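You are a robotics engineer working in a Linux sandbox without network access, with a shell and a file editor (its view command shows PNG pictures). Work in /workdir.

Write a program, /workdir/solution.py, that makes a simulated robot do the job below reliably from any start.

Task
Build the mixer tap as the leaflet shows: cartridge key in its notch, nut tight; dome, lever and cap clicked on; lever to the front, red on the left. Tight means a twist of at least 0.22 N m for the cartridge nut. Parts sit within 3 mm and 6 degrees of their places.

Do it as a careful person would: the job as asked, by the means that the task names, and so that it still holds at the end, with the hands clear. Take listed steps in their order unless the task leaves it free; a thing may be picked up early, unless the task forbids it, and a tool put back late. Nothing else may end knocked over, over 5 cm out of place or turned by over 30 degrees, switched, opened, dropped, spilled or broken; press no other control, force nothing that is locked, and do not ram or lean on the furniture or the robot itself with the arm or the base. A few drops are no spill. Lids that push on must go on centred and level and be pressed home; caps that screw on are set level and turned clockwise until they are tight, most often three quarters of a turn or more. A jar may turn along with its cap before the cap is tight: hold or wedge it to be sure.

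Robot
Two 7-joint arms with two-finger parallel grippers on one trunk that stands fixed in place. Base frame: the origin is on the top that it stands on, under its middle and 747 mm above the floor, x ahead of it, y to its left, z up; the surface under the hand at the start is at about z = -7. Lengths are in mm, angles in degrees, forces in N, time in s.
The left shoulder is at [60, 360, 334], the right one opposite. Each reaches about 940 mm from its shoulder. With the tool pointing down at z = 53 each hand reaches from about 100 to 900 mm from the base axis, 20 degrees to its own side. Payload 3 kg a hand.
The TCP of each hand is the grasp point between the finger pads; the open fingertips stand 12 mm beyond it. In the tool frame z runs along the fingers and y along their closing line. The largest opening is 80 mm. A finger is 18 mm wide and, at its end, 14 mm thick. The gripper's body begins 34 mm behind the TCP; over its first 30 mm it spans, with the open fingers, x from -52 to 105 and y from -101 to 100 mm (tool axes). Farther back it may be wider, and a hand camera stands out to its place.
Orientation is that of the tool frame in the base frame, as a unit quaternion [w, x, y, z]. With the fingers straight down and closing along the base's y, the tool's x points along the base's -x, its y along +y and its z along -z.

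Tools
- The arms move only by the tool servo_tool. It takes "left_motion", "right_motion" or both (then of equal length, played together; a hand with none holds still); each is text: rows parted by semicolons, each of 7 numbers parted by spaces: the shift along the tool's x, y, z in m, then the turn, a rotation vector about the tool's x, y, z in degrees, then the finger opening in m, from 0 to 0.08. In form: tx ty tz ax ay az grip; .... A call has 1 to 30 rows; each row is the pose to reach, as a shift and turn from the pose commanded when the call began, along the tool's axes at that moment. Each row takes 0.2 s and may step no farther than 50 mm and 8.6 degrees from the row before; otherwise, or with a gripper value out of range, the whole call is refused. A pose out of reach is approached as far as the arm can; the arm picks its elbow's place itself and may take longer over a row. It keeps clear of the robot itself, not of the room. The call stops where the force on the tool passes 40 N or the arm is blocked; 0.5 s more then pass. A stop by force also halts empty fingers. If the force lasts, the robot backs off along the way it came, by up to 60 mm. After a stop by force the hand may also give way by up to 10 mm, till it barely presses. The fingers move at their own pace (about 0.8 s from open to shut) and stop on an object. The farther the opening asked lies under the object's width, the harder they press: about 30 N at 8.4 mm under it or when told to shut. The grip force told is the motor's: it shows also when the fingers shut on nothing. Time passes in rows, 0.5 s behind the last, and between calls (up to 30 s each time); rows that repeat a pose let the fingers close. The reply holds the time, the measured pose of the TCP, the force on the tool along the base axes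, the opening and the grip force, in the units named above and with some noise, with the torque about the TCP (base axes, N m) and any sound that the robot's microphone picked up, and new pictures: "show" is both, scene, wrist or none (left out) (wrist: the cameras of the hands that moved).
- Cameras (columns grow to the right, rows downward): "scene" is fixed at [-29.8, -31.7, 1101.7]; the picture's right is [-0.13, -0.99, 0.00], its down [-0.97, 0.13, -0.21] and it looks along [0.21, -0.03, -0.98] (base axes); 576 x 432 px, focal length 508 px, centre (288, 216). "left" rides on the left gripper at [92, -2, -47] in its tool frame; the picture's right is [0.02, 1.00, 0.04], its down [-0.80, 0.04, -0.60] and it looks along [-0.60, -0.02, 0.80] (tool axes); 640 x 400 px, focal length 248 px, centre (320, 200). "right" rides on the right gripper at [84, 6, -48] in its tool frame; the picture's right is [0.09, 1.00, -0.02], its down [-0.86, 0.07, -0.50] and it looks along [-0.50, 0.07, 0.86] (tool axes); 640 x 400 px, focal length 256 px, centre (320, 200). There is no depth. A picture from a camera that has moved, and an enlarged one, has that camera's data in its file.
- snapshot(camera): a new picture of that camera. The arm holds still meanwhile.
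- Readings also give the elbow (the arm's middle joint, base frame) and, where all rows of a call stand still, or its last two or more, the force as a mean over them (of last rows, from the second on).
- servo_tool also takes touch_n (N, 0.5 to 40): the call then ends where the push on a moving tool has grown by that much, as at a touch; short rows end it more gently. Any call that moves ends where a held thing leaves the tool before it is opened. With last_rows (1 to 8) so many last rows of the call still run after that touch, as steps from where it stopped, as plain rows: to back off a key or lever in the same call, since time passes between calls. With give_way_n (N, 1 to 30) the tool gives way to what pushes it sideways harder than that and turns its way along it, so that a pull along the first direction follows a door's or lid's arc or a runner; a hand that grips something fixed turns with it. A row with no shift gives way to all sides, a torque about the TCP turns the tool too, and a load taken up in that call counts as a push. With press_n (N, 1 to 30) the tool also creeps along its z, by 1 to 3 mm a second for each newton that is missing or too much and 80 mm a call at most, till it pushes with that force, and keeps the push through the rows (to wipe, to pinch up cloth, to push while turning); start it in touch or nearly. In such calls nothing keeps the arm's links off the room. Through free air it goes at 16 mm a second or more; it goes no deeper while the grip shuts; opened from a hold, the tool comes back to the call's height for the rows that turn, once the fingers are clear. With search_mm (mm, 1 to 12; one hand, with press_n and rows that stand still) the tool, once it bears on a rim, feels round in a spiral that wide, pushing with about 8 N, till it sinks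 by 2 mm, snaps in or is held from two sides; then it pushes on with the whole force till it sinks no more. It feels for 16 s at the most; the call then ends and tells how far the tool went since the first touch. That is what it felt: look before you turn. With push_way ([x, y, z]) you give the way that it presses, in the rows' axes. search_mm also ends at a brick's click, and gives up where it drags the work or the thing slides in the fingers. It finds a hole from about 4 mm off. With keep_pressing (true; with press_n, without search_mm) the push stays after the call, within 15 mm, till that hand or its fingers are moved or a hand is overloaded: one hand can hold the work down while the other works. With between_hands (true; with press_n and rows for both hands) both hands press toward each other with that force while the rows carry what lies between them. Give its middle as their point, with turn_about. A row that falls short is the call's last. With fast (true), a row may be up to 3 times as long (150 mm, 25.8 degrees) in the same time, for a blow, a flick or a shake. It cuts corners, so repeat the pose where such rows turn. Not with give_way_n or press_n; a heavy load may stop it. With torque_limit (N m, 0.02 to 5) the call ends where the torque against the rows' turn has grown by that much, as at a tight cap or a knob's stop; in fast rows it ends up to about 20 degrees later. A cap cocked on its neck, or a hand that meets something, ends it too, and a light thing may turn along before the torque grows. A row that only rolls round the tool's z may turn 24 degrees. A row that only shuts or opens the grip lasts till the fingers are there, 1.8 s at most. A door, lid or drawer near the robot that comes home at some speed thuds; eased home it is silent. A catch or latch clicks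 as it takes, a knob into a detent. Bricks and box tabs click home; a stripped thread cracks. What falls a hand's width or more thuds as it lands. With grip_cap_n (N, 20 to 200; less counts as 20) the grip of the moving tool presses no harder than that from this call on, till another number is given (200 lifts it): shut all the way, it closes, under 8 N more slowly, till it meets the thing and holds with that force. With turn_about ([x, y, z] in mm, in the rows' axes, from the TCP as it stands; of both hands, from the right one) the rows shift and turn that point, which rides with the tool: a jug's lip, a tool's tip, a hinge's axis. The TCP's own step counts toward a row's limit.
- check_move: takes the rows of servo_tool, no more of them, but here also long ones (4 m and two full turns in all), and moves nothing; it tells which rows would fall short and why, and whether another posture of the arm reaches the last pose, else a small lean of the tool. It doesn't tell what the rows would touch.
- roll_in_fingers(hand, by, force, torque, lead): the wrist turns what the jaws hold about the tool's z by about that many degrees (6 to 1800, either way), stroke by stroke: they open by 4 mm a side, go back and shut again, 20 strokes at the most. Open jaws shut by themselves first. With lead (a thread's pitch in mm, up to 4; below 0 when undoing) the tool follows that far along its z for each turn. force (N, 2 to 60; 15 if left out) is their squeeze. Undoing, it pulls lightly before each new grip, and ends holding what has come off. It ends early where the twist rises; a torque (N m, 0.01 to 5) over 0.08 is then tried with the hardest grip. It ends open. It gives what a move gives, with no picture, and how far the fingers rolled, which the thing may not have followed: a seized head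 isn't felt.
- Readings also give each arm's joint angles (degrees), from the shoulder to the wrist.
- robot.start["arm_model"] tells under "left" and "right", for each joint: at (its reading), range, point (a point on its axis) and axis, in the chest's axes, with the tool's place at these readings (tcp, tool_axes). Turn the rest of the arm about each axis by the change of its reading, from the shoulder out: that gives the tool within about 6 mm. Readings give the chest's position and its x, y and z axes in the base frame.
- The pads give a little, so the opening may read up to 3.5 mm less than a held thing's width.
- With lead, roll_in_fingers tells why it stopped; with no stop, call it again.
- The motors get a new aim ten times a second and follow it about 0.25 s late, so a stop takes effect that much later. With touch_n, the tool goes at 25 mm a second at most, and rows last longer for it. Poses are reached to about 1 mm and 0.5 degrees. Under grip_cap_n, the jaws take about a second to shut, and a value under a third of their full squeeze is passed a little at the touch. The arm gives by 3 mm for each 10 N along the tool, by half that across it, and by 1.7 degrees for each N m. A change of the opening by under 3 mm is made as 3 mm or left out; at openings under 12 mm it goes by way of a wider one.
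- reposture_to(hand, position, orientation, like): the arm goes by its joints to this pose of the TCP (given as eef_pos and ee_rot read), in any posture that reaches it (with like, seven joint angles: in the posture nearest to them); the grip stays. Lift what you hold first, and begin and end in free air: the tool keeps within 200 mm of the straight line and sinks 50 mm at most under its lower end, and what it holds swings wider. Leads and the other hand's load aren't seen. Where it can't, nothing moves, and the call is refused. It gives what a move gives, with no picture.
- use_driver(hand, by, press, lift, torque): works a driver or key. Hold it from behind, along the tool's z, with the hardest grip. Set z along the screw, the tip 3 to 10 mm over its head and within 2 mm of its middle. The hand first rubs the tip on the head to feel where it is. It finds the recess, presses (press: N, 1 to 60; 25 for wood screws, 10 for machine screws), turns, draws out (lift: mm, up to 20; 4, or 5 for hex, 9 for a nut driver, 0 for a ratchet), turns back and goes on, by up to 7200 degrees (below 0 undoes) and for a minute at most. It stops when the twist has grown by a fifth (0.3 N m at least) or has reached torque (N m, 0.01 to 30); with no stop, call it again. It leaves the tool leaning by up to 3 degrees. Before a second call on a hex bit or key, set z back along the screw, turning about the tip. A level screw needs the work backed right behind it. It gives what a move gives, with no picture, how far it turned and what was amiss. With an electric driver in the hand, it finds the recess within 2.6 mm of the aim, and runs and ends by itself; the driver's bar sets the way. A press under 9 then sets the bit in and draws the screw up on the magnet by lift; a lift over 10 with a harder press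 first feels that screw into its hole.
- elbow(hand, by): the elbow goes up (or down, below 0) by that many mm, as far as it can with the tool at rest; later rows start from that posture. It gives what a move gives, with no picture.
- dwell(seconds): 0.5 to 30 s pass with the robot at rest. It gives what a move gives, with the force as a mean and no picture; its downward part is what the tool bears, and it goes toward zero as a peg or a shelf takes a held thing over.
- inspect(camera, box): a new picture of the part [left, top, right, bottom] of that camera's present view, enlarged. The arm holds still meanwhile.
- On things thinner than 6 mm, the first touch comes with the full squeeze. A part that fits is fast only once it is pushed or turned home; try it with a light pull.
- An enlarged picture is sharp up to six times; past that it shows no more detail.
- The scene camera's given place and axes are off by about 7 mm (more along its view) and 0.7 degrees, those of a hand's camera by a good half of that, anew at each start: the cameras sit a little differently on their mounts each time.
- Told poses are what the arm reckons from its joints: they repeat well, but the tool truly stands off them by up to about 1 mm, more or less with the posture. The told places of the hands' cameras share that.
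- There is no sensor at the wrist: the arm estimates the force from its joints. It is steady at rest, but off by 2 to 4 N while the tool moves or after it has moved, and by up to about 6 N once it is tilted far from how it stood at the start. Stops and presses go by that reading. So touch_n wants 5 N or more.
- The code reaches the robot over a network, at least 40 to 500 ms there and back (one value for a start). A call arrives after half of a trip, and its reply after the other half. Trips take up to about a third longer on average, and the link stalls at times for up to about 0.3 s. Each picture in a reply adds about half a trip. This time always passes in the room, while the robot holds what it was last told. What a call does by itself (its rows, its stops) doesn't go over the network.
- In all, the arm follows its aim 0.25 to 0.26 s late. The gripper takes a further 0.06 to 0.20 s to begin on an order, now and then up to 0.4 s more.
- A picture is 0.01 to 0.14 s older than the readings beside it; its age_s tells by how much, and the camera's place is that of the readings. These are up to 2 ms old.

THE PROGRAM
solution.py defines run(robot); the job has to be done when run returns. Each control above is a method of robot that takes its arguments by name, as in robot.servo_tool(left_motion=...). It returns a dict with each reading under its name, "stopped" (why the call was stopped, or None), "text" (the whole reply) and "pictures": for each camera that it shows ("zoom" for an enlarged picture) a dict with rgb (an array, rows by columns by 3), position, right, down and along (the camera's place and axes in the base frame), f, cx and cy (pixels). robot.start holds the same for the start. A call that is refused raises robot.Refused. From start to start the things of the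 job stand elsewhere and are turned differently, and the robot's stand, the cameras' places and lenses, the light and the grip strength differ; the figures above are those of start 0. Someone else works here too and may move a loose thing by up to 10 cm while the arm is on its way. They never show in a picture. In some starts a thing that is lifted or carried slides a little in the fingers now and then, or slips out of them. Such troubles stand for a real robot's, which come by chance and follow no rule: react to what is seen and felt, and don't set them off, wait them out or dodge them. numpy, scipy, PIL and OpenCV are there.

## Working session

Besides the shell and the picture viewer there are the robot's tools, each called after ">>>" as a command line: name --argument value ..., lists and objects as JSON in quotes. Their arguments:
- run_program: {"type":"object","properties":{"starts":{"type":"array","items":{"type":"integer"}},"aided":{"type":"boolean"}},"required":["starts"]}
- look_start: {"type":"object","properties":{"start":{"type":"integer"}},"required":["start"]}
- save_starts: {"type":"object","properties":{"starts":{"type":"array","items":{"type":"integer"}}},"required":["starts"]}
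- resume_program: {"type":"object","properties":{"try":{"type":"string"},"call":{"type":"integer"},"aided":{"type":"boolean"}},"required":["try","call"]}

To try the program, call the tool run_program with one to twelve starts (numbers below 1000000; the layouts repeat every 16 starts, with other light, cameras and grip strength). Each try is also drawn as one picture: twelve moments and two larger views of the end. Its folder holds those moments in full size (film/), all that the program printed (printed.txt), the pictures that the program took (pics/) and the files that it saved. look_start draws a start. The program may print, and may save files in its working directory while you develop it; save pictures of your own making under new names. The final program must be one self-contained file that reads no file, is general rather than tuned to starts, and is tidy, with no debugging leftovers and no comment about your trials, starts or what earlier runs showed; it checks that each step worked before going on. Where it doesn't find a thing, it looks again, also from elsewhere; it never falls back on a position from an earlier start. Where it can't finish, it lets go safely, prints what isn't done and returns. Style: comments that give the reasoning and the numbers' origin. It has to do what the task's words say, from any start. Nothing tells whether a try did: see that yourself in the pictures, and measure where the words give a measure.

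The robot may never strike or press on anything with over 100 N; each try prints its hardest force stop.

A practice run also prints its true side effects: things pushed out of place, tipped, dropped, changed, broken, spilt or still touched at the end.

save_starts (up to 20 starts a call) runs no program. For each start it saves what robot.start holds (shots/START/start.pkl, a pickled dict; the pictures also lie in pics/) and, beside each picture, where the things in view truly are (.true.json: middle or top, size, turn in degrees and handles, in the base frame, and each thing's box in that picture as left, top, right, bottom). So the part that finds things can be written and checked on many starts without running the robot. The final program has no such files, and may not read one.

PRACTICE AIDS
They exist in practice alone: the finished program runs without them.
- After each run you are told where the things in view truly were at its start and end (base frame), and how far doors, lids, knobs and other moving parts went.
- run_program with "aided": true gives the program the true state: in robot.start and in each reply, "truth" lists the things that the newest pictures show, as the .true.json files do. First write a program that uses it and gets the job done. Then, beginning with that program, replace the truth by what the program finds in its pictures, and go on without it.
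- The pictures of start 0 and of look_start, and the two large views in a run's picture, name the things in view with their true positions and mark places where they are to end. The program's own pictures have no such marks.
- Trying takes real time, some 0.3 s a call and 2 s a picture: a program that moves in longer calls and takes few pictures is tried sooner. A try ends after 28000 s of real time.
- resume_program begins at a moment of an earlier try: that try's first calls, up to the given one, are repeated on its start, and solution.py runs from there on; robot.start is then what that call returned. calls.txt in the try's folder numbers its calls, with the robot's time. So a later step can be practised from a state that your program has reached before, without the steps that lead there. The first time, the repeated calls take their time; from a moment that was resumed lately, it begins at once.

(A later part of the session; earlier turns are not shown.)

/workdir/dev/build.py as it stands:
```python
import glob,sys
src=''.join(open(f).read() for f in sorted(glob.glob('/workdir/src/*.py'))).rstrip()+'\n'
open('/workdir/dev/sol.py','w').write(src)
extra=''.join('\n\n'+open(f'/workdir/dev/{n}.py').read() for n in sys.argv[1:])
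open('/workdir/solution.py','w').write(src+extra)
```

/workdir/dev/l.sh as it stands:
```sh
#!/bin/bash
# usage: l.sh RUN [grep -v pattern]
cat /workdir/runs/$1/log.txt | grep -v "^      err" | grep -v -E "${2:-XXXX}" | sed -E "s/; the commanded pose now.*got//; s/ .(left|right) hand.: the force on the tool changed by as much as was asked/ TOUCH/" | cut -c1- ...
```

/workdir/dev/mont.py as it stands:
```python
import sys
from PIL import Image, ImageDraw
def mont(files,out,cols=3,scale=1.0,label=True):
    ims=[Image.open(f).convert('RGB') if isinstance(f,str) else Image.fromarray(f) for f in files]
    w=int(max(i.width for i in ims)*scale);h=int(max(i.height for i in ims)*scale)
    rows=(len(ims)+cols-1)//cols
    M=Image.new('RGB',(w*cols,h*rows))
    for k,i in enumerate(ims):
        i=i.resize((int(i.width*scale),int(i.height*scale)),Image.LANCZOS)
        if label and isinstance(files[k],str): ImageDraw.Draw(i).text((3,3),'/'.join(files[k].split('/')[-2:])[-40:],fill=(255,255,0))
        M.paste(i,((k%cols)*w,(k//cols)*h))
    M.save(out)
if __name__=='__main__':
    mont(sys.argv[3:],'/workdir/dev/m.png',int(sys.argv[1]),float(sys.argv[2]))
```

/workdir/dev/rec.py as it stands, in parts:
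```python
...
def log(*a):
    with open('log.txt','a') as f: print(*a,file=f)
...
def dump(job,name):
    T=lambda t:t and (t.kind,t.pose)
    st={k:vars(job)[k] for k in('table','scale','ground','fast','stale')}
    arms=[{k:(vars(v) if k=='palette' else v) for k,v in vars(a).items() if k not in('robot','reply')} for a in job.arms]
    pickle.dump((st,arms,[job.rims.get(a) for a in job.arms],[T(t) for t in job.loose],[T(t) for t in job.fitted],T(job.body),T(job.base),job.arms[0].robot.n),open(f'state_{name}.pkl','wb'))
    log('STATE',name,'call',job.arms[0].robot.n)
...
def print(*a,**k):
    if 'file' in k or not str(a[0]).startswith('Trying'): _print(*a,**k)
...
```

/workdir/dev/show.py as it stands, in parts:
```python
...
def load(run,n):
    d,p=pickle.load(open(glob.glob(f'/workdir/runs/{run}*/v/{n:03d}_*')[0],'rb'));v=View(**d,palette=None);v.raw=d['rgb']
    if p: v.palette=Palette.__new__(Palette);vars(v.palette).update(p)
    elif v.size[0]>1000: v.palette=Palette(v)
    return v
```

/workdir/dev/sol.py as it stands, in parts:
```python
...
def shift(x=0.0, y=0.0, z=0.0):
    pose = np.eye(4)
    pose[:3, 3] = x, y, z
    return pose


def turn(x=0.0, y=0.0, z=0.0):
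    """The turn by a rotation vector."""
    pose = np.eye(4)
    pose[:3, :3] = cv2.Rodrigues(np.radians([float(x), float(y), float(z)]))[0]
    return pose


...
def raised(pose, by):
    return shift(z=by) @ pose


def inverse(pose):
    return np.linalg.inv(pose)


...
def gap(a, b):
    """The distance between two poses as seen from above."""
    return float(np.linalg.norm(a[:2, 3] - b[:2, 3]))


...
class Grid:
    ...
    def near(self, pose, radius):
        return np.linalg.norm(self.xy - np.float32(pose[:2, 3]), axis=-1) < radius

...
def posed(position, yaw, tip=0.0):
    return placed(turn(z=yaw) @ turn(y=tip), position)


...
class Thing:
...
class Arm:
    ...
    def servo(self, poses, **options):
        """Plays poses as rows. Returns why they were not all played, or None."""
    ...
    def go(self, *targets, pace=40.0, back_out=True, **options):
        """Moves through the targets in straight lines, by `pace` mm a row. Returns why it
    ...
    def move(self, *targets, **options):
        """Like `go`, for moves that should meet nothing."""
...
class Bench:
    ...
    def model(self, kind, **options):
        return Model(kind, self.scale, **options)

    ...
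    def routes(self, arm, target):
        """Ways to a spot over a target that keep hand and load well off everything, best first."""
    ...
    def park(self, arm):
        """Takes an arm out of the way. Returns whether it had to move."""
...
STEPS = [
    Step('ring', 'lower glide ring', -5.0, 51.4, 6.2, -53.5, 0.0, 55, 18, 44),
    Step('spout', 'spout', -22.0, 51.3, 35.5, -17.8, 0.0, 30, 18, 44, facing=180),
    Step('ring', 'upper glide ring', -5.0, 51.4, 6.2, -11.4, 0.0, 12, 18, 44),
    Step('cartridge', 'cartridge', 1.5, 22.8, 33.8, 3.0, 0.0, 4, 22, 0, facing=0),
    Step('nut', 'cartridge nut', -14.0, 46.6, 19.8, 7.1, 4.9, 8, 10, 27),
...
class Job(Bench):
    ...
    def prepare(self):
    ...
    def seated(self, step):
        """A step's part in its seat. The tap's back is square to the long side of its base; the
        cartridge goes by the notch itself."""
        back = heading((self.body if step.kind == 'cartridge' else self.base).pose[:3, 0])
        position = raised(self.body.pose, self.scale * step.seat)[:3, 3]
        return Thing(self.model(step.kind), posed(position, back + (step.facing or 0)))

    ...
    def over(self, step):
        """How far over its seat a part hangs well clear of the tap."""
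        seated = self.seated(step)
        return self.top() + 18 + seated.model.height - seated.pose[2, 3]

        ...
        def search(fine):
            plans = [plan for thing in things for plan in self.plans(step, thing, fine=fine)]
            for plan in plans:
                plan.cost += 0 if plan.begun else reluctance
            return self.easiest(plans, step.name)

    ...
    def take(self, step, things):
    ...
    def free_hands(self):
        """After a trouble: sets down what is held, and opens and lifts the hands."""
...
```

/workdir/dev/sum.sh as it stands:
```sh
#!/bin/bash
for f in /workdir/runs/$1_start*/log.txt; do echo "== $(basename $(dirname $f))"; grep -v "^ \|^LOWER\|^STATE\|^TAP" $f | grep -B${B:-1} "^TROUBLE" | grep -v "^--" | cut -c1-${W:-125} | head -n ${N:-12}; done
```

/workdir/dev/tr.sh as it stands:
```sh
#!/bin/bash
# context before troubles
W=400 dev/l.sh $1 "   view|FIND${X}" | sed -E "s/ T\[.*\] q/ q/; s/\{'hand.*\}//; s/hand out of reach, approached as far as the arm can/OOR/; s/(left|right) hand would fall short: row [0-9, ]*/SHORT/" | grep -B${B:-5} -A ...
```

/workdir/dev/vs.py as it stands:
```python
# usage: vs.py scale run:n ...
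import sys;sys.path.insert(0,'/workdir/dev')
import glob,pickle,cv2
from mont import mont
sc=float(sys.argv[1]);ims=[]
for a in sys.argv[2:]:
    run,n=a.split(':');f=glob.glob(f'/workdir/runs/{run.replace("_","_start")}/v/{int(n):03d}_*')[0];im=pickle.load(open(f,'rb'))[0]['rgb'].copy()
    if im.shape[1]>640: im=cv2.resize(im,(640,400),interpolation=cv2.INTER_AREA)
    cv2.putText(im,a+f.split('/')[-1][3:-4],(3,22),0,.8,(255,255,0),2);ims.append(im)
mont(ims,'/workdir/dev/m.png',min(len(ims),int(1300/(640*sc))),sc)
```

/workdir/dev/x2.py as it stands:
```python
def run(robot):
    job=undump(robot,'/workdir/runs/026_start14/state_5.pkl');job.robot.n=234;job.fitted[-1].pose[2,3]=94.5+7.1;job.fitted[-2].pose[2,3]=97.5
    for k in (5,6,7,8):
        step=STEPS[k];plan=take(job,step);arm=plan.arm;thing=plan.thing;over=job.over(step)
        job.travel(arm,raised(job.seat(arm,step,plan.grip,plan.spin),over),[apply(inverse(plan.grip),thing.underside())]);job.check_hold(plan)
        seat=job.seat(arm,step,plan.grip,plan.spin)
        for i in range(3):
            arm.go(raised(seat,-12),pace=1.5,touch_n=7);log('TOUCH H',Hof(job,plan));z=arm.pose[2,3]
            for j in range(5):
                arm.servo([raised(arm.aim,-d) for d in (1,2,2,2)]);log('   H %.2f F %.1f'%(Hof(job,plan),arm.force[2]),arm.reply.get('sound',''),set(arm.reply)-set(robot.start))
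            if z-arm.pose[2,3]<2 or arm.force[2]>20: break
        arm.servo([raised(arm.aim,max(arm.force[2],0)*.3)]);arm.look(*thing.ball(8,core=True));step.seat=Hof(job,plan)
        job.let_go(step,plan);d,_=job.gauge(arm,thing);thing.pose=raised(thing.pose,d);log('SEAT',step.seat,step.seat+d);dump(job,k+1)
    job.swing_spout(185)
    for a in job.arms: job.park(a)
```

```bash
cd /workdir; cp -r src bak/src_041; N=16 dev/sum.sh 041; W=140 dev/l.sh 041_start144 "^ #|   view|FIND [^s]|FIND stop" | awk '/STATE 1/{p=1} /STATE 2/{p=0} p'; B=7 A=8 X="|check_move" dev/tr.sh 041_start144
```

```text
== 041_start144
PLAN left 79 [214.8 -198.5 12.2|y-14.6 l19.8] rel [-1.6 -6.7 6.7|y76.9 l20.0] 
TROUBLE the left hand was held up (stopped in row 4 (left hand): the held thing left the tool)
PLAN left 4 [202.7 -92.7 23.1|y4.1 l13.1] rel [0.0 0.0 -8.6|y0.0 l0.0] 
TROUBLE the left hand was held up (stopped in row 9 (left hand): the held thing left the tool)
PLAN right 117 [242.9 -544.8 13.2|y30.4 l29.4] rel [-5.5 5.7 -6.7|y134.0 l30.0] 
TROUBLE the right hand was held up (stopped in row 4 (right hand): the held thing left the tool)
== 041_start147
PLAN left 15 [330.3 -363.7 14.7|y-141.7 l0.2] rel [0.0 0.0 -9.9|y26.6 l0.0] 
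TROUBLE the left hand was held up (stopped in row 4 (left hand): the held thing left the tool)
LOCATE lever v41 [344.2 -363.9 25.5|y-167.3 l0.0] -> [344.2 -363.9 25.5|y-167.3 l0.0] 0.16 LOST
TROUBLE the lever is not where it was seen
== 041_start151
== 041_start154
PLAN left 15 [50.0 -201.5 14.5|y-119.8 l10.2] rel [0.0 0.0 -1.0|y-119.8 l10.0] 
TROUBLE the left hand was held up (stopped in row 4 (left hand): the held thing left the tool)
== 041_start155
PLAN right 0 [367.1 248.3 32.7|y73.5 l13.2] rel [0.0 0.0 -9.7|y0.0 l0.0] 
TROUBLE the right hand was held up (stopped in row 4 (right hand): the held thing left the tool)
LOCATE cartridge v29 [265.2 -112.7 28.3|y118.0 l0.0] -> [265.2 -112.7 28.3|y118.0 l0.0] 0.18 LOST
TROUBLE the cartridge is not where it was seen
== 041_start159
PLAN right 70 [105.3 11.3 19.5|y26.2 l29.8] rel [0.0 0.0 -5.2|y10.7 l30.0] 
TROUBLE the dome is not between the fingers
STATE 1 call 421
LOCATE spout v27 [208.1 -92.7 28.9|y4.7 l7.4] -> [204.6 -92.8 31.4|y4.5 l13.1] 0.89 True
PLAN left 4 [202.7 -92.7 23.1|y4.1 l13.1] rel [0.0 0.0 -8.6|y0.0 l0.0] 
TROUBLE the left hand was held up (stopped in row 9 (left hand): the held thing left the tool)
  FIND spout [185.8 -74.3 26.9|y22.3 l11.2]
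LOCATE spout v30 [185.8 -74.3 26.9|y22.3 l11.2] -> [182.5 -75.4 30.5|y21.0 l9.8] 0.83 True
LOCATE spout v31 [182.5 -75.4 30.5|y21.0 l9.8] -> [182.2 -75.3 30.3|y-74.1 l9.8] 0.83 True
LOCATE spout v32 [182.2 -75.3 30.3|y-74.1 l9.8] -> [183.3 -74.4 30.4|y39.1 l10.3] 0.75 True
LOCATE spout v33 [183.3 -74.4 30.4|y39.1 l10.3] -> [184.2 -74.6 30.3|y27.0 l10.8] 0.76 True
PLAN left 12 [185.7 -74.0 21.9|y-153.1 l10.8] rel [0.0 0.0 -8.6|y-180.0 l0.0] 
HOLD spout v34 [-0.9  0.  -0.2] [-0.3 -0.9 -0.2] 0.77 w 48.1
LOWER spout True [-0.7 -0.  -4.3] H 25.9 
LOWER spout True [-0.4 -0.5  0.4] H -18.0 
GAUGE spout v35 [-0.9 -0.4  1.4] l2.1 y-0.0 0.84
PLAN left 79 [214.8 -198.5 12.2|y-14.6 l19.8] rel [-1.6 -6.7 6.7|y76.9 l20.0] 
 #299 s l 3  [219.1,-199.0,71.5] w25.2 F[-1,0,0] q[66,29,8,122,-28,26,83] 
 #300 s l 10 {'touch_n': 8} [215.0,-198.8,24.9] w25.2 F[-2,0,0] q[82,36,-8,121,-43,19,102] 
 #301 s l 5 {'touch_n': 8} [215.2,-198.7,11.6] w25.2 F[-2,0,0] q[83,37,-8,120,-44,18,103] 
 #302 s l 3  [215.3,-198.8,11.9] w15.2 F[-2,0,0] q[83,37,-8,120,-44,18,103] 
 #303 s l 5  [215.0,-198.4,31.7] w15.2 F[-2,1,-1] q[82,34,-7,122,-43,19,101] 
 #306 s l 10  [215.1,-198.7,96.8] w0.0 F[-1,0,0] q[79,25,-4,125,-38,25,95] stopped in row 4 (left hand): the held thing left the tool; the commanded pose is now the measu
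TROUBLE the left hand was held up (stopped in row 4 (left hand): the held thing left the tool)
 #307 s l 3  [215.3,-198.9,96.7] w0.0 F[-1,0,1] q[79,25,-4,125,-38,25,96] 
 #308 s l 3  [215.3,-198.9,96.6] w25.2 F[-1,-1,1] q[79,25,-4,125,-38,25,96] 
 #309 s l 3  [215.6,-197.8,120.1] w25.2 F[0,0,1] q[79,22,-3,126,-37,28,93] 
 #311 s l 15  [357.6,-59.1,217.6] w25.2 F[0,-1,0] q[61,0,-5,140,-19,32,61] 
 #312 s l 8  [420.0,126.3,315.1] w25.2 F[-1,-1,1] q[52,-24,-18,146,-13,51,38] 
 #313 s l 8  [420.0,300.1,400.3] w25.2 F[-1,0,0] q[41,-39,-26,141,-17,76,25] 
 #314 s l 1  [420.1,299.6,400.2] w25.2 F[-1,0,0] q[41,-39,-26,141,-17,76,25] 
 #316 s l 8  [372.9,331.2,398.3] w14.1 F[1,0,-1] q[44,-25,-35,128,-5,107,16] 
--
PLAN left 4 [202.7 -92.7 23.1|y4.1 l13.1] rel [0.0 0.0 -8.6|y0.0 l0.0] 
 #433 s l 3  [206.9,-92.7,80.4] w57.0 F[0,1,-1] q[50,18,20,140,2,25,71] 
 #434 s l 7 {'touch_n': 8} [208.6,-93.3,49.2] w57.0 F[-1,2,-1] q[46,25,22,137,6,27,66] 
 #435 s l 9 {'touch_n': 8} [202.6,-93.1,23.8] w57.0 F[-1,0,-1] q[48,28,20,136,5,23,67] 
 #436 s l 3  [202.6,-93.0,23.9] w48.5 F[0,0,-1] q[48,28,20,136,5,23,67] 
 #437 s l 6  [207.1,-93.4,43.6] w48.5 F[-1,-1,-2] q[47,26,22,137,6,26,66] 
 #439 s l 9  [218.6,-109.0,135.2] w10.4 F[-1,1,0] q[44,15,26,132,-1,44,44] heard: thud | stopped in row 9 (left hand): the held thing left the tool; the commanded pose is
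TROUBLE the left hand was held up (stopped in row 9 (left hand): the held thing left the tool)
 #440 s l 3  [218.5,-109.0,135.1] w0.0 F[-1,2,0] q[44,15,26,132,-1,44,44] 
 #441 s l 3  [218.6,-109.0,135.1] w56.6 F[-1,2,0] q[44,15,26,132,-1,44,44] 
 #442 s l 5  [218.4,-108.6,173.2] w56.6 F[0,0,0] q[43,10,27,131,2,49,42] 
 #444 s l 11  [324.3,-17.6,244.8] w56.6 F[0,0,-1] q[34,-5,20,136,6,56,31] 
 #445 s l 7  [409.4,140.2,327.8] w56.6 F[0,-1,-1] q[23,-21,8,141,4,64,19] 
```

View /workdir/runs/041_start144/film.png

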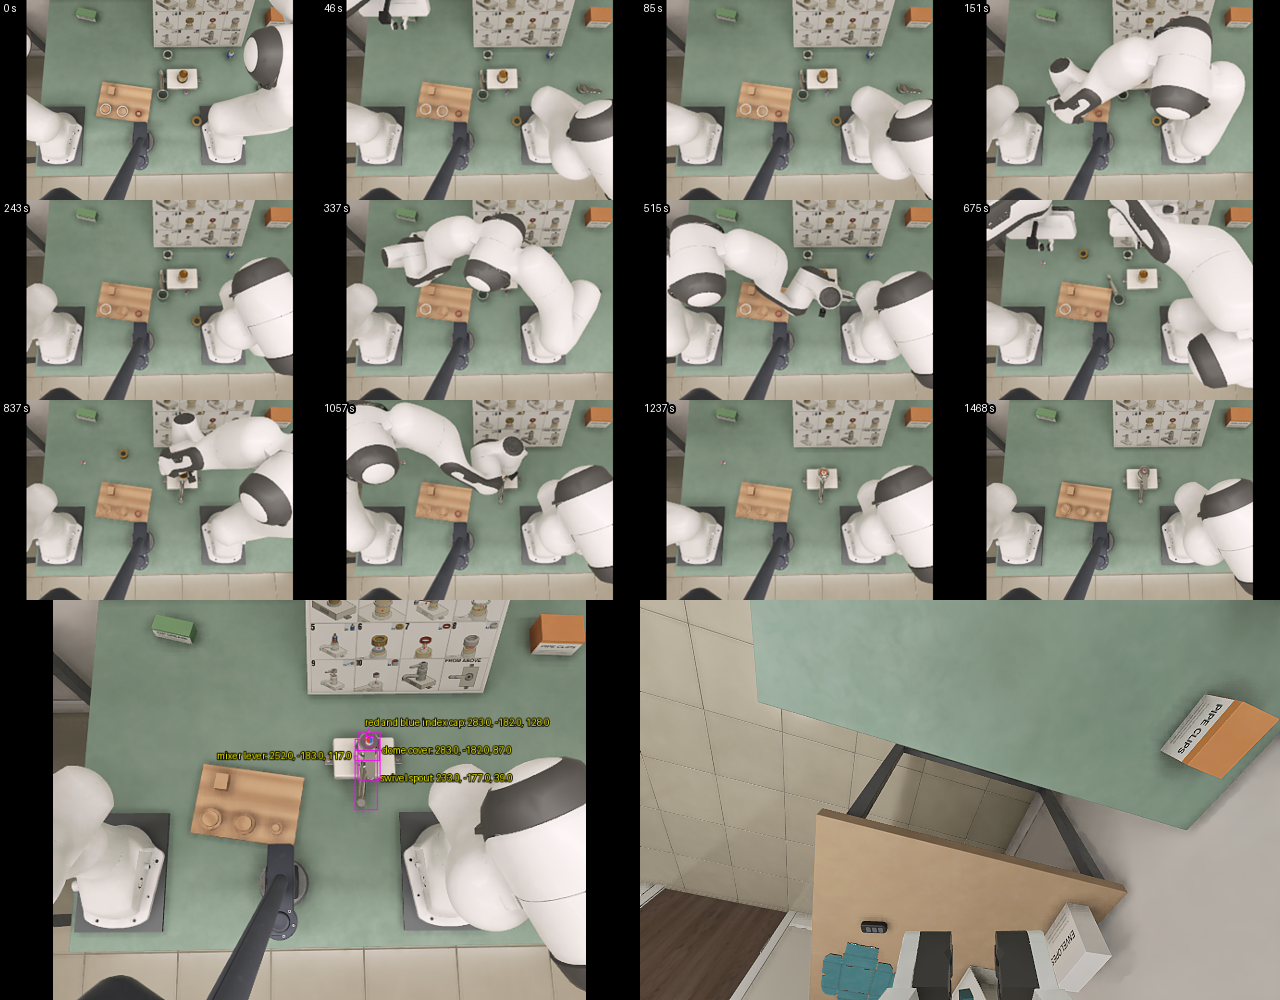

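```bash
cd /workdir && cat > dev/t_drops.py <<'E'
import glob,re,sys
n=0
for f in sorted(glob.glob('/workdir/runs/0[34]*_start*/log.txt')):
    L=[l for l in open(f) if not l.startswith(('      err','   view'))];kind=None;n+=sum(l.startswith('PLAN') for l in L)
    for i,l in enumerate(L):
        if l.startswith('LOCATE'): kind=l.split()[1];was=l.split('->')[1].strip()[:32]
        if l.startswith('TROUBLE') and ('left the tool' in l or 'slipped' in l):
            p=[x for x in L[:i] if x.startswith(' #')][-1];nx=[x for x in L[i:] if x.startswith('LOCATE '+kind) and 'True' in x]
            print(f[14:26],kind,re.search(r'\[.*\] w\S+',p).group(0),re.findall(r'in row \d+|thud',p),was,'=>',nx[0].split('->')[1].strip()[:34] if nx else None)
print(n,'grips')
E
python3 dev/t_drops.py; python3 dev/vs.py 0.66 041_144:27 041_144:30 041_144:31 041_144:33 041_144:34 041_144:35
```

```text
032_start0/l ring [216.3,7.8,92.3] w0.0 ['in row 8'] [133.1 86.5 16.8|y0.0 l0.3] 0.95 => None
034_start0/l cap [437.2,148.9,96.7] w0.0 ['thud', 'in row 9'] [222.8 -200.7 5.1|y-91.3 l0.4] 0 => [486.8 207.2 5.5|y-64.5 l0.1] 0.89
036_start112 lever [330.8,-495.1,96.7] w5.4 ['in row 11'] [235.8 -547.9 19.1|y-104.3 l0.8] => None
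039_start112 spout [209.0,-92.1,116.7] w10.1 ['in row 3'] [206.5 -92.9 30.8|y4.5 l12.9] 0. => [211.0 -96.3 31.0|y7.8 l12.7] 0.79
039_start112 cartridge [398.1,-410.9,59.3] w10.2 ['in row 2'] [397.6 -410.7 25.5|y171.1 l0.2]  => [396.3 -412.0 25.2|y172.0 l0.1] 0.
040_start143 dome [374.6,-197.2,102.8] w35.5 ['in row 4'] [374.9 -197.1 24.1|y-0.2 l0.2] 0 => [398.8 -230.7 24.0|y3.4 l0.1] 0.74
041_start144 cap [215.1,-198.7,96.8] w0.0 ['in row 4'] [221.4 -200.3 5.5|y-91.5 l0.2] 0 => [218.6 -200.1 5.5|y-92.6 l0.4] 0.9
041_start144 spout [218.6,-109.0,135.2] w10.4 ['thud', 'in row 9'] [204.6 -92.8 31.4|y4.5 l13.1] 0. => [182.5 -75.4 30.5|y21.0 l9.8] 0.83
041_start144 lever [334.4,-346.7,105.1] w13.7 ['in row 4'] [235.9 -548.8 19.8|y-103.6 l0.9] => [306.6 -376.6 18.9|y-126.9 l0.1] 0
041_start147 lever [329.9,-363.7,101.3] w0.0 ['in row 4'] [330.3 -363.7 24.6|y-168.4 l0.2] => [342.6 -297.1 24.7|y-175.8 l0.4] 0
041_start154 nut [216.3,-72.5,103.0] w0.0 ['in row 4'] [50.0 -201.5 15.5|y0.0 l0.3] 0.8 => [197.0 -123.2 15.4|y0.0 l0.2] 0.89
041_start155 spout [369.7,251.8,123.0] w0.0 ['in row 4'] [368.1 250.3 42.1|y74.1 l13.2] 0 => [370.6 247.5 43.9|y63.9 l17.4] 0.8
429 grips
```

View /workdir/dev/m.png

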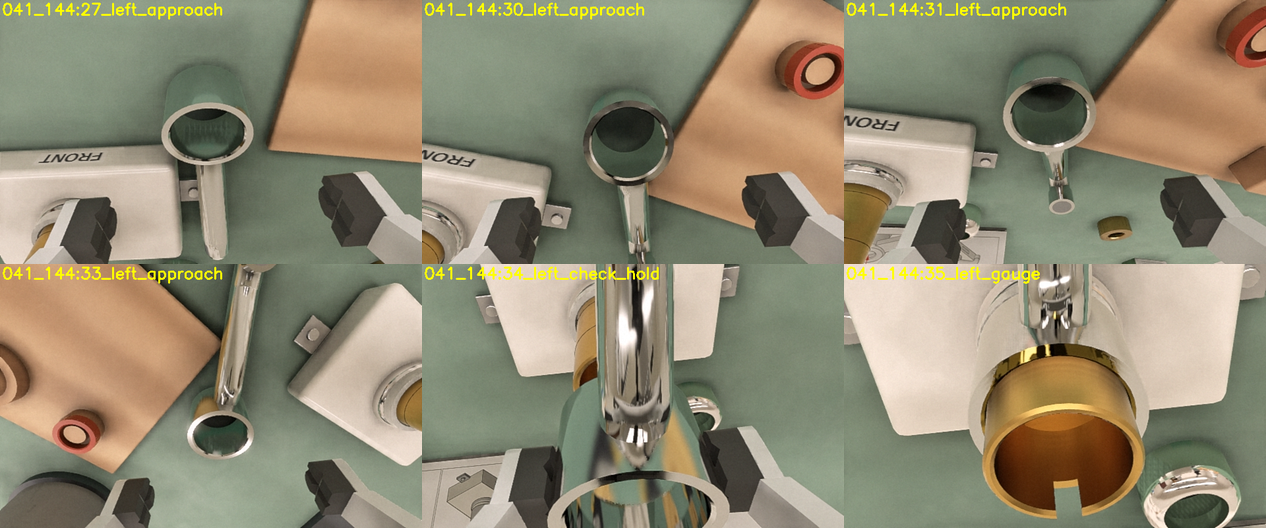

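```bash
cd /workdir
python3 -c "
import json,glob
d=json.load(open(sorted(glob.glob('shots/16/pics/*scene*.true.json'))[0]));print(str(d)[:900])"; grep -v "   view" runs/041_start154/log.txt | grep -B4 -A2 "passed its limit" | cut -c1-200; X="|check_move" B=6 dev/tr.sh 041_start159
```

```text
{'time_s': 0.0, 'things': [{'name': 'glide ring', 'centre': [143.0, 162.0, 14.0], 'size': [48.0, 48.0, 6.0], 'yaw': 75.0, 'tilt': 0, 'foot_top_z': [12.0, 17.0], 'box': [182, 257, 203, 277]}, {'name': 'swivel spout', 'centre': [254.0, -89.0, 15.0], 'size': [48.0, 149.0, 57.0], 'yaw': 94.0, 'tilt': 13, 'foot_top_z': [-30.0, 59.0], 'box': [271, 173, 300, 232]}, {'name': 'glide ring', 'centre': [133.0, 87.0, 14.0], 'size': [48.0, 48.0, 6.0], 'yaw': 57.0, 'tilt': 0, 'foot_top_z': [12.0, 17.0], 'box': [214, 254, 234, 274]}, {'name': 'mixer cartridge', 'centre': [397.0, -410.0, 23.0], 'size': [33.0, 35.0, 61.0], 'yaw': 81.0, 'tilt': 0, 'foot_top_z': [-7.0, 53.0], 'box': [384, 112, 398, 129]}, {'name': 'heat stop ring', 'centre': [122.0, 15.0, 15.0], 'size': [31.0, 31.0, 7.0], 'yaw': 27.0, 'tilt': 0, 'foot_top_z': [12.0, 19.0], 'box': [248, 255, 261, 268]}, {'name': 'cartridge nut', 'centre': [8
      err [0.   0.29 0.13] [ 0.15 -0.04 -0.16]
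 #393 s l 11 {'touch_n': 10} [295.7,101.3,132.3] w21.9 F[-1,0,1] T[0.01,-0.06,0.1] q[34,-9,14,165,4,24,-46] 
      err [ 0.1   0.09 -0.47] [ 0.15 -0.04 -0.16]
LOWER cartridge True [ 0.1  0.1 -5. ] H 25.8 
 #394 s l 22 {'touch_n': 22} [296.3,101.7,111.4] w21.9 F[-2,2,2] T[-0.42,0.1,0.12] q[33,-4,15,165,2,19,-44] stops so far: 1, the hardest at 40 N | stopped in row 20 (left hand): the force on the tool 
      err [0. 0. 0.] [-0.  0.  0.]
LOWER cartridge True [0.7 0.5 1. ] H 4.9 
LOCATE dome v18 [106.5 11.0 24.7|y15.5 l0.0] -> [105.3 11.3 24.7|y15.5 l0.2] 0.73 True
PLAN right 70 [105.3 11.3 19.5|y26.2 l29.8] rel [0.0 0.0 -5.2|y10.7 l30.0] 
 #302 s r 3  [106.4,11.0,79.7] w61.6 F[1,-2,-2] q[70,12,5,146,30,46,24] 
 #303 s r 7 {'touch_n': 8} [105.8,11.5,44.5] w61.6 F[0,-1,-2] q[70,18,6,145,32,42,21] 
 #304 s r 9 {'touch_n': 8} [105.3,11.0,19.6] w61.6 F[0,0,0] q[70,23,6,144,33,38,20] 
 #305 s r 3  [105.3,11.1,19.5] w0.0 F[0,0,0] q[70,23,6,144,33,38,20] 
TROUBLE the dome is not between the fingers
```

```bash
cd /workdir && cat > dev/x2.py <<'E'
NAMES=dict(spout='swivel spout',cartridge='mixer cartridge',nut='cartridge nut',dome='dome cover',lever='mixer lever',cap='red and blue index cap',stop='heat stop ring',ring='glide ring')
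def truth_of(job,kind,near):
    r=job.arms[0].robot;c=[]
    for cam in ('scene',):
        c+=[t for t in r.snapshot(camera=cam)['truth'] if t['name']==NAMES[kind]]
    return min(c,key=lambda t:np.linalg.norm(t['centre'][:2]-near[:2]),default=None)
def run(robot):
    job=Job(robot);job.prepare();rng=np.random.default_rng(int(abs(job.body.pose[0,3])*10))
    for k in (1,7,3,8,4,6,0):
        st=STEPS[k]
        for trial in range(4 if k in(1,7,3,8) else 2):
            try:
                job.take(st,[t for t in job.loose if t.kind==st.kind][-1:]);p=job.held;arm=p.arm
                goal=job.seated(st).pose if p.goal is None else p.goal
                route=job.routes(arm,raised(goal@p.grip,job.over(st)))[0]
                route=[r for r in route if gap(r,job.body.pose)>50] or route[:1];n=rng.integers(1,len(route)+1);route=route[:n]
                piv=np.eye(4);ang=0
                if k in(1,7):
                    ang=rng.uniform(0,45)*np.sign(inverse(p.grip)[1,1]);arm.move(raised(route[0],30));piv=turn(y=ang)
                    route=[raised(r,25)@piv for r in route]
                arm.move(route[0],*route[:-3],pace=30)
                arm.opening=min(arm.width+14,80);last=route[-3:];arm.servo([*last,last[-1],last[-1]]);at=arm.pose[:3,3]
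                job.held=None;arm.load=[];arm.go(raised(arm.aim,60)@inverse(piv));job.park(arm)
                t=truth_of(job,st.kind,at)
                log('DROP',st.kind,at.round(),'piv %.0f'%ang,t and (t['centre'],t['yaw'],'TILT',t['tilt']),'call',arm.robot.n)
                if not t or t['tilt']>25:
                    if t:
                        job.loose.append(Thing(job.model('cartridge'),shift(*t['centre'])));dump(job,'d'+st.kind)
                    break
                m=p.thing.model;yaw=t['yaw']+dict(cartridge=90,cap=180).get(st.kind,-90)
                off=dict(spout=(-52,0,-2),lever=(-32,0,9),cartridge=(-1.5,0,2)).get(st.kind,(0,0,m.height/2))
                p.thing.pose=posed(t['centre'],yaw,t['tilt']*(k==1))@shift(*off);job.loose.append(p.thing)
            except job.troubles as e:
                job.free_hands()
                if not [t for t in job.loose if t.kind==st.kind]: break
E
python3 dev/build.py rec x2 guard
```

```text
(no output)
```

>>> run_program --starts '[20,21,25,29]' --aided true

```text
start 20: the program ran to its end; ended at 734 s after 503 calls; force stops 0; side effects: tap nut was dropped, not set down; picture: runs/042_start20/film.png
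truly, at the start (base frame, mm): glide ring middle [254.0, 324.0, 19.0], turned 95.0 degrees; swivel spout middle [189.0, 147.0, 22.0], turned 10.0 degrees; glide ring middle [264.0, 256.0, 19.0], turned 96.0 degrees; mixer cartridge middle [208.0, -196.0, 30.0], turned 70.0 degrees; heat stop ring middle [275.0, 192.0, 20.0], turned 99.0 degrees; cartridge nut middle [273.0, -11.0, 8.0], turned -143.0 degrees; dome cover middle [382.0, -224.0, 13.0], turned -60.0 degrees; mixer lever middle [323.0, -89.0, 16.0], turned -7.0 degrees; red and blue index cap middle [250.0, 54.0, 6.0], turned -109.0 degrees; leaflet middle [636.0, 32.0, 132.0], turned -68.0 degrees; tap grease carton middle [571.0, 615.0, 20.0], turned -129.0 degrees; tap parts board middle [312.0, 265.0, 15.0], turned -81.0 degrees
truly, at the end (base frame, mm): glide ring middle [320.0, 232.0, 10.0], turned 28.0 degrees; swivel spout middle [355.0, 195.0, 27.0], turned -33.0 degrees; glide ring middle [265.0, 259.0, 19.0], turned 97.0 degrees; mixer cartridge middle [208.0, -196.0, 30.0], turned 70.0 degrees; heat stop ring middle [285.0, 206.0, 18.0], turned 109.0 degrees; cartridge nut middle [272.0, -10.0, 8.0], turned -143.0 degrees; dome cover middle [396.0, -76.0, 13.0], turned -46.0 degrees; mixer lever middle [368.0, -39.0, 16.0], turned 11.0 degrees; red and blue index cap middle [185.0, 126.0, 6.0], turned -106.0 degrees

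start 21: the program ran to its end; ended at 955 s after 585 calls; force stops 0; side effects: tap nut was dropped, not set down; picture: runs/042_start21/film.png
truly, at the start (base frame, mm): glide ring middle [249.0, 262.0, 13.0], turned 73.0 degrees; swivel spout middle [369.0, 203.0, 21.0], turned 127.0 degrees; glide ring middle [242.0, 192.0, 13.0], turned 82.0 degrees; mixer cartridge middle [524.0, -239.0, 25.0], turned 79.0 degrees; heat stop ring middle [237.0, 117.0, 14.0], turned 86.0 degrees; cartridge nut middle [216.0, -193.0, 2.0], turned 78.0 degrees; dome cover middle [257.0, -375.0, 7.0], turned 96.0 degrees; mixer lever middle [441.0, -6.0, 10.0], turned -81.0 degrees; red and blue index cap middle [482.0, -129.0, -1.0], turned 64.0 degrees; leaflet middle [617.0, 25.0, 126.0], turned -83.0 degrees; pipe clips carton middle [731.0, -581.0, 28.0], turned -38.0 degrees; tap grease carton middle [595.0, 450.0, 13.0], turned -90.0 degrees
truly, at the end (base frame, mm): glide ring middle [249.0, 263.0, 13.0], turned 73.0 degrees; swivel spout middle [308.0, 91.0, 18.0], turned 24.0 degrees; glide ring middle [333.0, 26.0, -4.0], turned 44.0 degrees; mixer cartridge middle [524.0, -239.0, 25.0], turned 79.0 degrees; heat stop ring middle [236.0, 123.0, 15.0], turned 84.0 degrees; cartridge nut middle [267.0, -169.0, 2.0], turned 89.0 degrees; dome cover middle [300.0, -305.0, 7.0], turned 102.0 degrees; mixer lever middle [493.0, 19.0, 7.0], turned -8.0 degrees; red and blue index cap middle [381.0, -150.0, 29.0], turned 137.0 degrees

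start 25: the program ran to its end; ended at 494 s after 323 calls; force stops 0; side effects: tap dome was dropped, not set down; picture: runs/042_start25/film.png
truly, at the start (base frame, mm): glide ring middle [311.0, 337.0, 17.0], turned -74.0 degrees; swivel spout middle [405.0, 185.0, 24.0], turned -34.0 degrees; glide ring middle [311.0, 271.0, 17.0], turned -110.0 degrees; mixer cartridge middle [235.0, 119.0, 28.0], turned 119.0 degrees; heat stop ring middle [311.0, 208.0, 18.0], turned -77.0 degrees; cartridge nut middle [339.0, -212.0, 5.0], turned 29.0 degrees; dome cover middle [150.0, 51.0, 10.0], turned 44.0 degrees; mixer lever middle [256.0, -197.0, 13.0], turned -167.0 degrees; red and blue index cap middle [157.0, -239.0, 3.0], turned 32.0 degrees; leaflet middle [602.0, -3.0, 129.0], turned -97.0 degrees; tap grease carton middle [697.0, 441.0, 15.0], turned -161.0 degrees; tap parts board middle [355.0, 271.0, 12.0], turned -90.0 degrees
truly, at the end (base frame, mm):

start 29: the program ran to its end; ended at 609 s after 504 calls; force stops 0; side effects: tap handle was dropped, not set down; picture: runs/042_start29/film.png
truly, at the start (base frame, mm): glide ring middle [247.0, 386.0, 14.0], turned 84.0 degrees; swivel spout middle [339.0, 334.0, 31.0], turned 178.0 degrees; glide ring middle [258.0, 313.0, 14.0], turned 103.0 degrees; mixer cartridge middle [352.0, -22.0, 24.0], turned 125.0 degrees; heat stop ring middle [268.0, 242.0, 15.0], turned -178.0 degrees; cartridge nut middle [243.0, 80.0, 2.0], turned -33.0 degrees; dome cover middle [269.0, -45.0, 7.0], turned 103.0 degrees; mixer lever middle [341.0, -252.0, 9.0], turned -129.0 degrees; red and blue index cap middle [180.0, -130.0, -1.0], turned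 -117.0 degrees; leaflet middle [533.0, 120.0, 126.0], turned -100.0 degrees; tap parts board middle [302.0, 320.0, 9.0], turned -82.0 degrees; tap grease carton middle [652.0, 616.0, 14.0], turned -74.0 degrees
truly, at the end (base frame, mm): glide ring middle [309.0, 211.0, 4.0], turned 111.0 degrees; swivel spout middle [169.0, -70.0, 12.0], turned 99.0 degrees; glide ring middle [258.0, 313.0, 14.0], turned 103.0 degrees; mixer cartridge middle [394.0, 5.0, 24.0], turned 144.0 degrees; heat stop ring middle [268.0, 242.0, 15.0], turned -178.0 degrees; cartridge nut middle [251.0, 81.0, 2.0], turned -37.0 degrees; dome cover middle [255.0, -67.0, 7.0], turned 71.0 degrees; mixer lever middle [300.0, -8.0, 10.0], turned 166.0 degrees; red and blue index cap middle [70.0, -256.0, -1.0], turned -156.0 degrees
```

```bash
cd /workdir; for r in runs/042*; do echo == $r; grep -h "^DROP\|^TROUB" $r/log.txt | cut -c1-110 | sed 's/\.0//g; s/DROP //'; done
```

```text
== runs/042_start20
spout [295. 121. 151.] piv -40 ([256, 146, 27], -23, 'TILT', 17) call 117
spout [312. 139. 160.] piv -24 ([324, 178, 27], -48, 'TILT', 17) call 149
spout [357. 208. 162.] piv 9 ([333, 175, 27], -45, 'TILT', 17) call 181
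spout [368. 186. 162.] piv 24 ([356, 195, 27], -33, 'TILT', 17) call 207
lever [330. -28. 129.] piv -13 ([491, -20, 16], 72, 'TILT', 0) call 237
lever [453.  -5. 129.] piv 10 ([368, -39, 16], 11, 'TILT', 90) call 263
TROUBLE the cartridge is not where it was seen
TROUBLE the cartridge is not where it was seen
TROUBLE the cartridge is not where it was seen
TROUBLE the cartridge is not where it was seen
TROUBLE the red and blue cap is not where it was seen
TROUBLE the red and blue cap is not where it was seen
TROUBLE the red and blue cap is not where it was seen
TROUBLE the red and blue cap is not where it was seen
nut [274. -10. 102.] piv 0 ([273, -10, 8], -143, 'TILT', 0) call 354
nut [273.  -9. 102.] piv 0 ([272, -10, 8], -143, 'TILT', 0) call 383
dome [387. -18. 127.] piv 0 ([395, -75, 13], -46, 'TILT', 0) call 409
dome [394. -54. 106.] piv 0 ([396, -76, 13], -46, 'TILT', 0) call 434
ring [351. 119. 121.] piv 0 ([320, 232, 10], 28, 'TILT', 180) call 503
== runs/042_start21
spout [365.  70. 156.] piv 40 ([384, 72, 16], 151, 'TILT', 13) call 120
spout [333.   2. 147.] piv 28 ([308, 91, 18], 24, 'TILT', 90) call 156
lever [430. -33. 122.] piv -36 ([457, -21, 10], -153, 'TILT', 0) call 186
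lever [447. -60. 122.] piv -19 ([493, 19, 7], -8, 'TILT', 177) call 212
TROUBLE the cartridge is not where it was seen
TROUBLE the cartridge is not where it was seen
TROUBLE the cartridge is not where it was seen
TROUBLE the cartridge is not where it was seen
cap [ 461. -124.   98.] piv 0 ([461, -193, -1], 75, 'TILT', 0) call 289
cap [ 430. -169.   96.] piv 0 ([452, -183, -1], 99, 'TILT', 0) call 314
cap [ 413. -141.   97.] piv 0 ([381, -150, 29], 137, 'TILT', 180) call 342
nut [ 315. -142.  119.] piv 0 ([267, -169, 2], 89, 'TILT', 0) call 369
nut [ 267. -168.   95.] piv 0 ([267, -169, 2], 89, 'TILT', 0) call 396
dome [ 327. -250.  101.] piv 0 ([301, -305, 7], 101, 'TILT', 0) call 499
dome [ 312. -282.  100.] piv 0 ([300, -305, 7], 102, 'TILT', 0) call 531
ring [350.   3.  98.] piv 0 ([335, 14, -2], 44, 'TILT', 4) call 560
ring [342.  -2.  94.] piv 0 ([333, 26, -4], 44, 'TILT', 0) call 585
== runs/042_start25
spout [398. 161. 159.] piv -45 ([467, 120, 15], 159, 'TILT', 170) call 117
lever [ 283. -183.  124.] piv 27 ([393, -370, 13], -57, 'TILT', 90) call 145
TROUBLE the cartridge is not where it was seen
TROUBLE the cartridge is not where it was seen
TROUBLE the cartridge is not where it was seen
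TROUBLE the cartridge is not where it was seen
cap [ 199. -200.  129.] piv 0 None call 235
nut [338. -68.  99.] piv 0 None call 262
dome [193.  50. 102.] piv 0 None call 291
ring [335. 153.  96.] piv 0 None call 323
== runs/042_start29
TROUBLE the right hand was held up (out of reach)
spout [330.  -3. 146.] piv 18 ([169, -70, 12], 99, 'TILT', 90) call 150
lever [330.  33. 144.] piv 39 ([300, -8, 10], 166, 'TILT', 90) call 179
TROUBLE the cartridge is not where it was seen
TROUBLE the cartridge is not where it was seen
TROUBLE the cartridge is not where it was seen
TROUBLE the cartridge is not where it was seen
TROUBLE the red and blue cap is not where it was seen
TROUBLE the red and blue cap is not where it was seen
TROUBLE the red and blue cap is not where it was seen
TROUBLE the red and blue cap is not where it was seen
nut [261.  84. 118.] piv 0 ([252, 81, 2], -37, 'TILT', 0) call 289
nut [251.  81. 118.] piv 0 ([251, 81, 2], -37, 'TILT', 0) call 324
TROUBLE the dome is not where it was seen
TROUBLE the dome is not where it was seen
ring [318. 161. 116.] piv 0 ([307, 223, 4], 84, 'TILT', 0) call 477
ring [318. 158. 115.] piv 0 ([309, 211, 4], 111, 'TILT', 0) call 504
```

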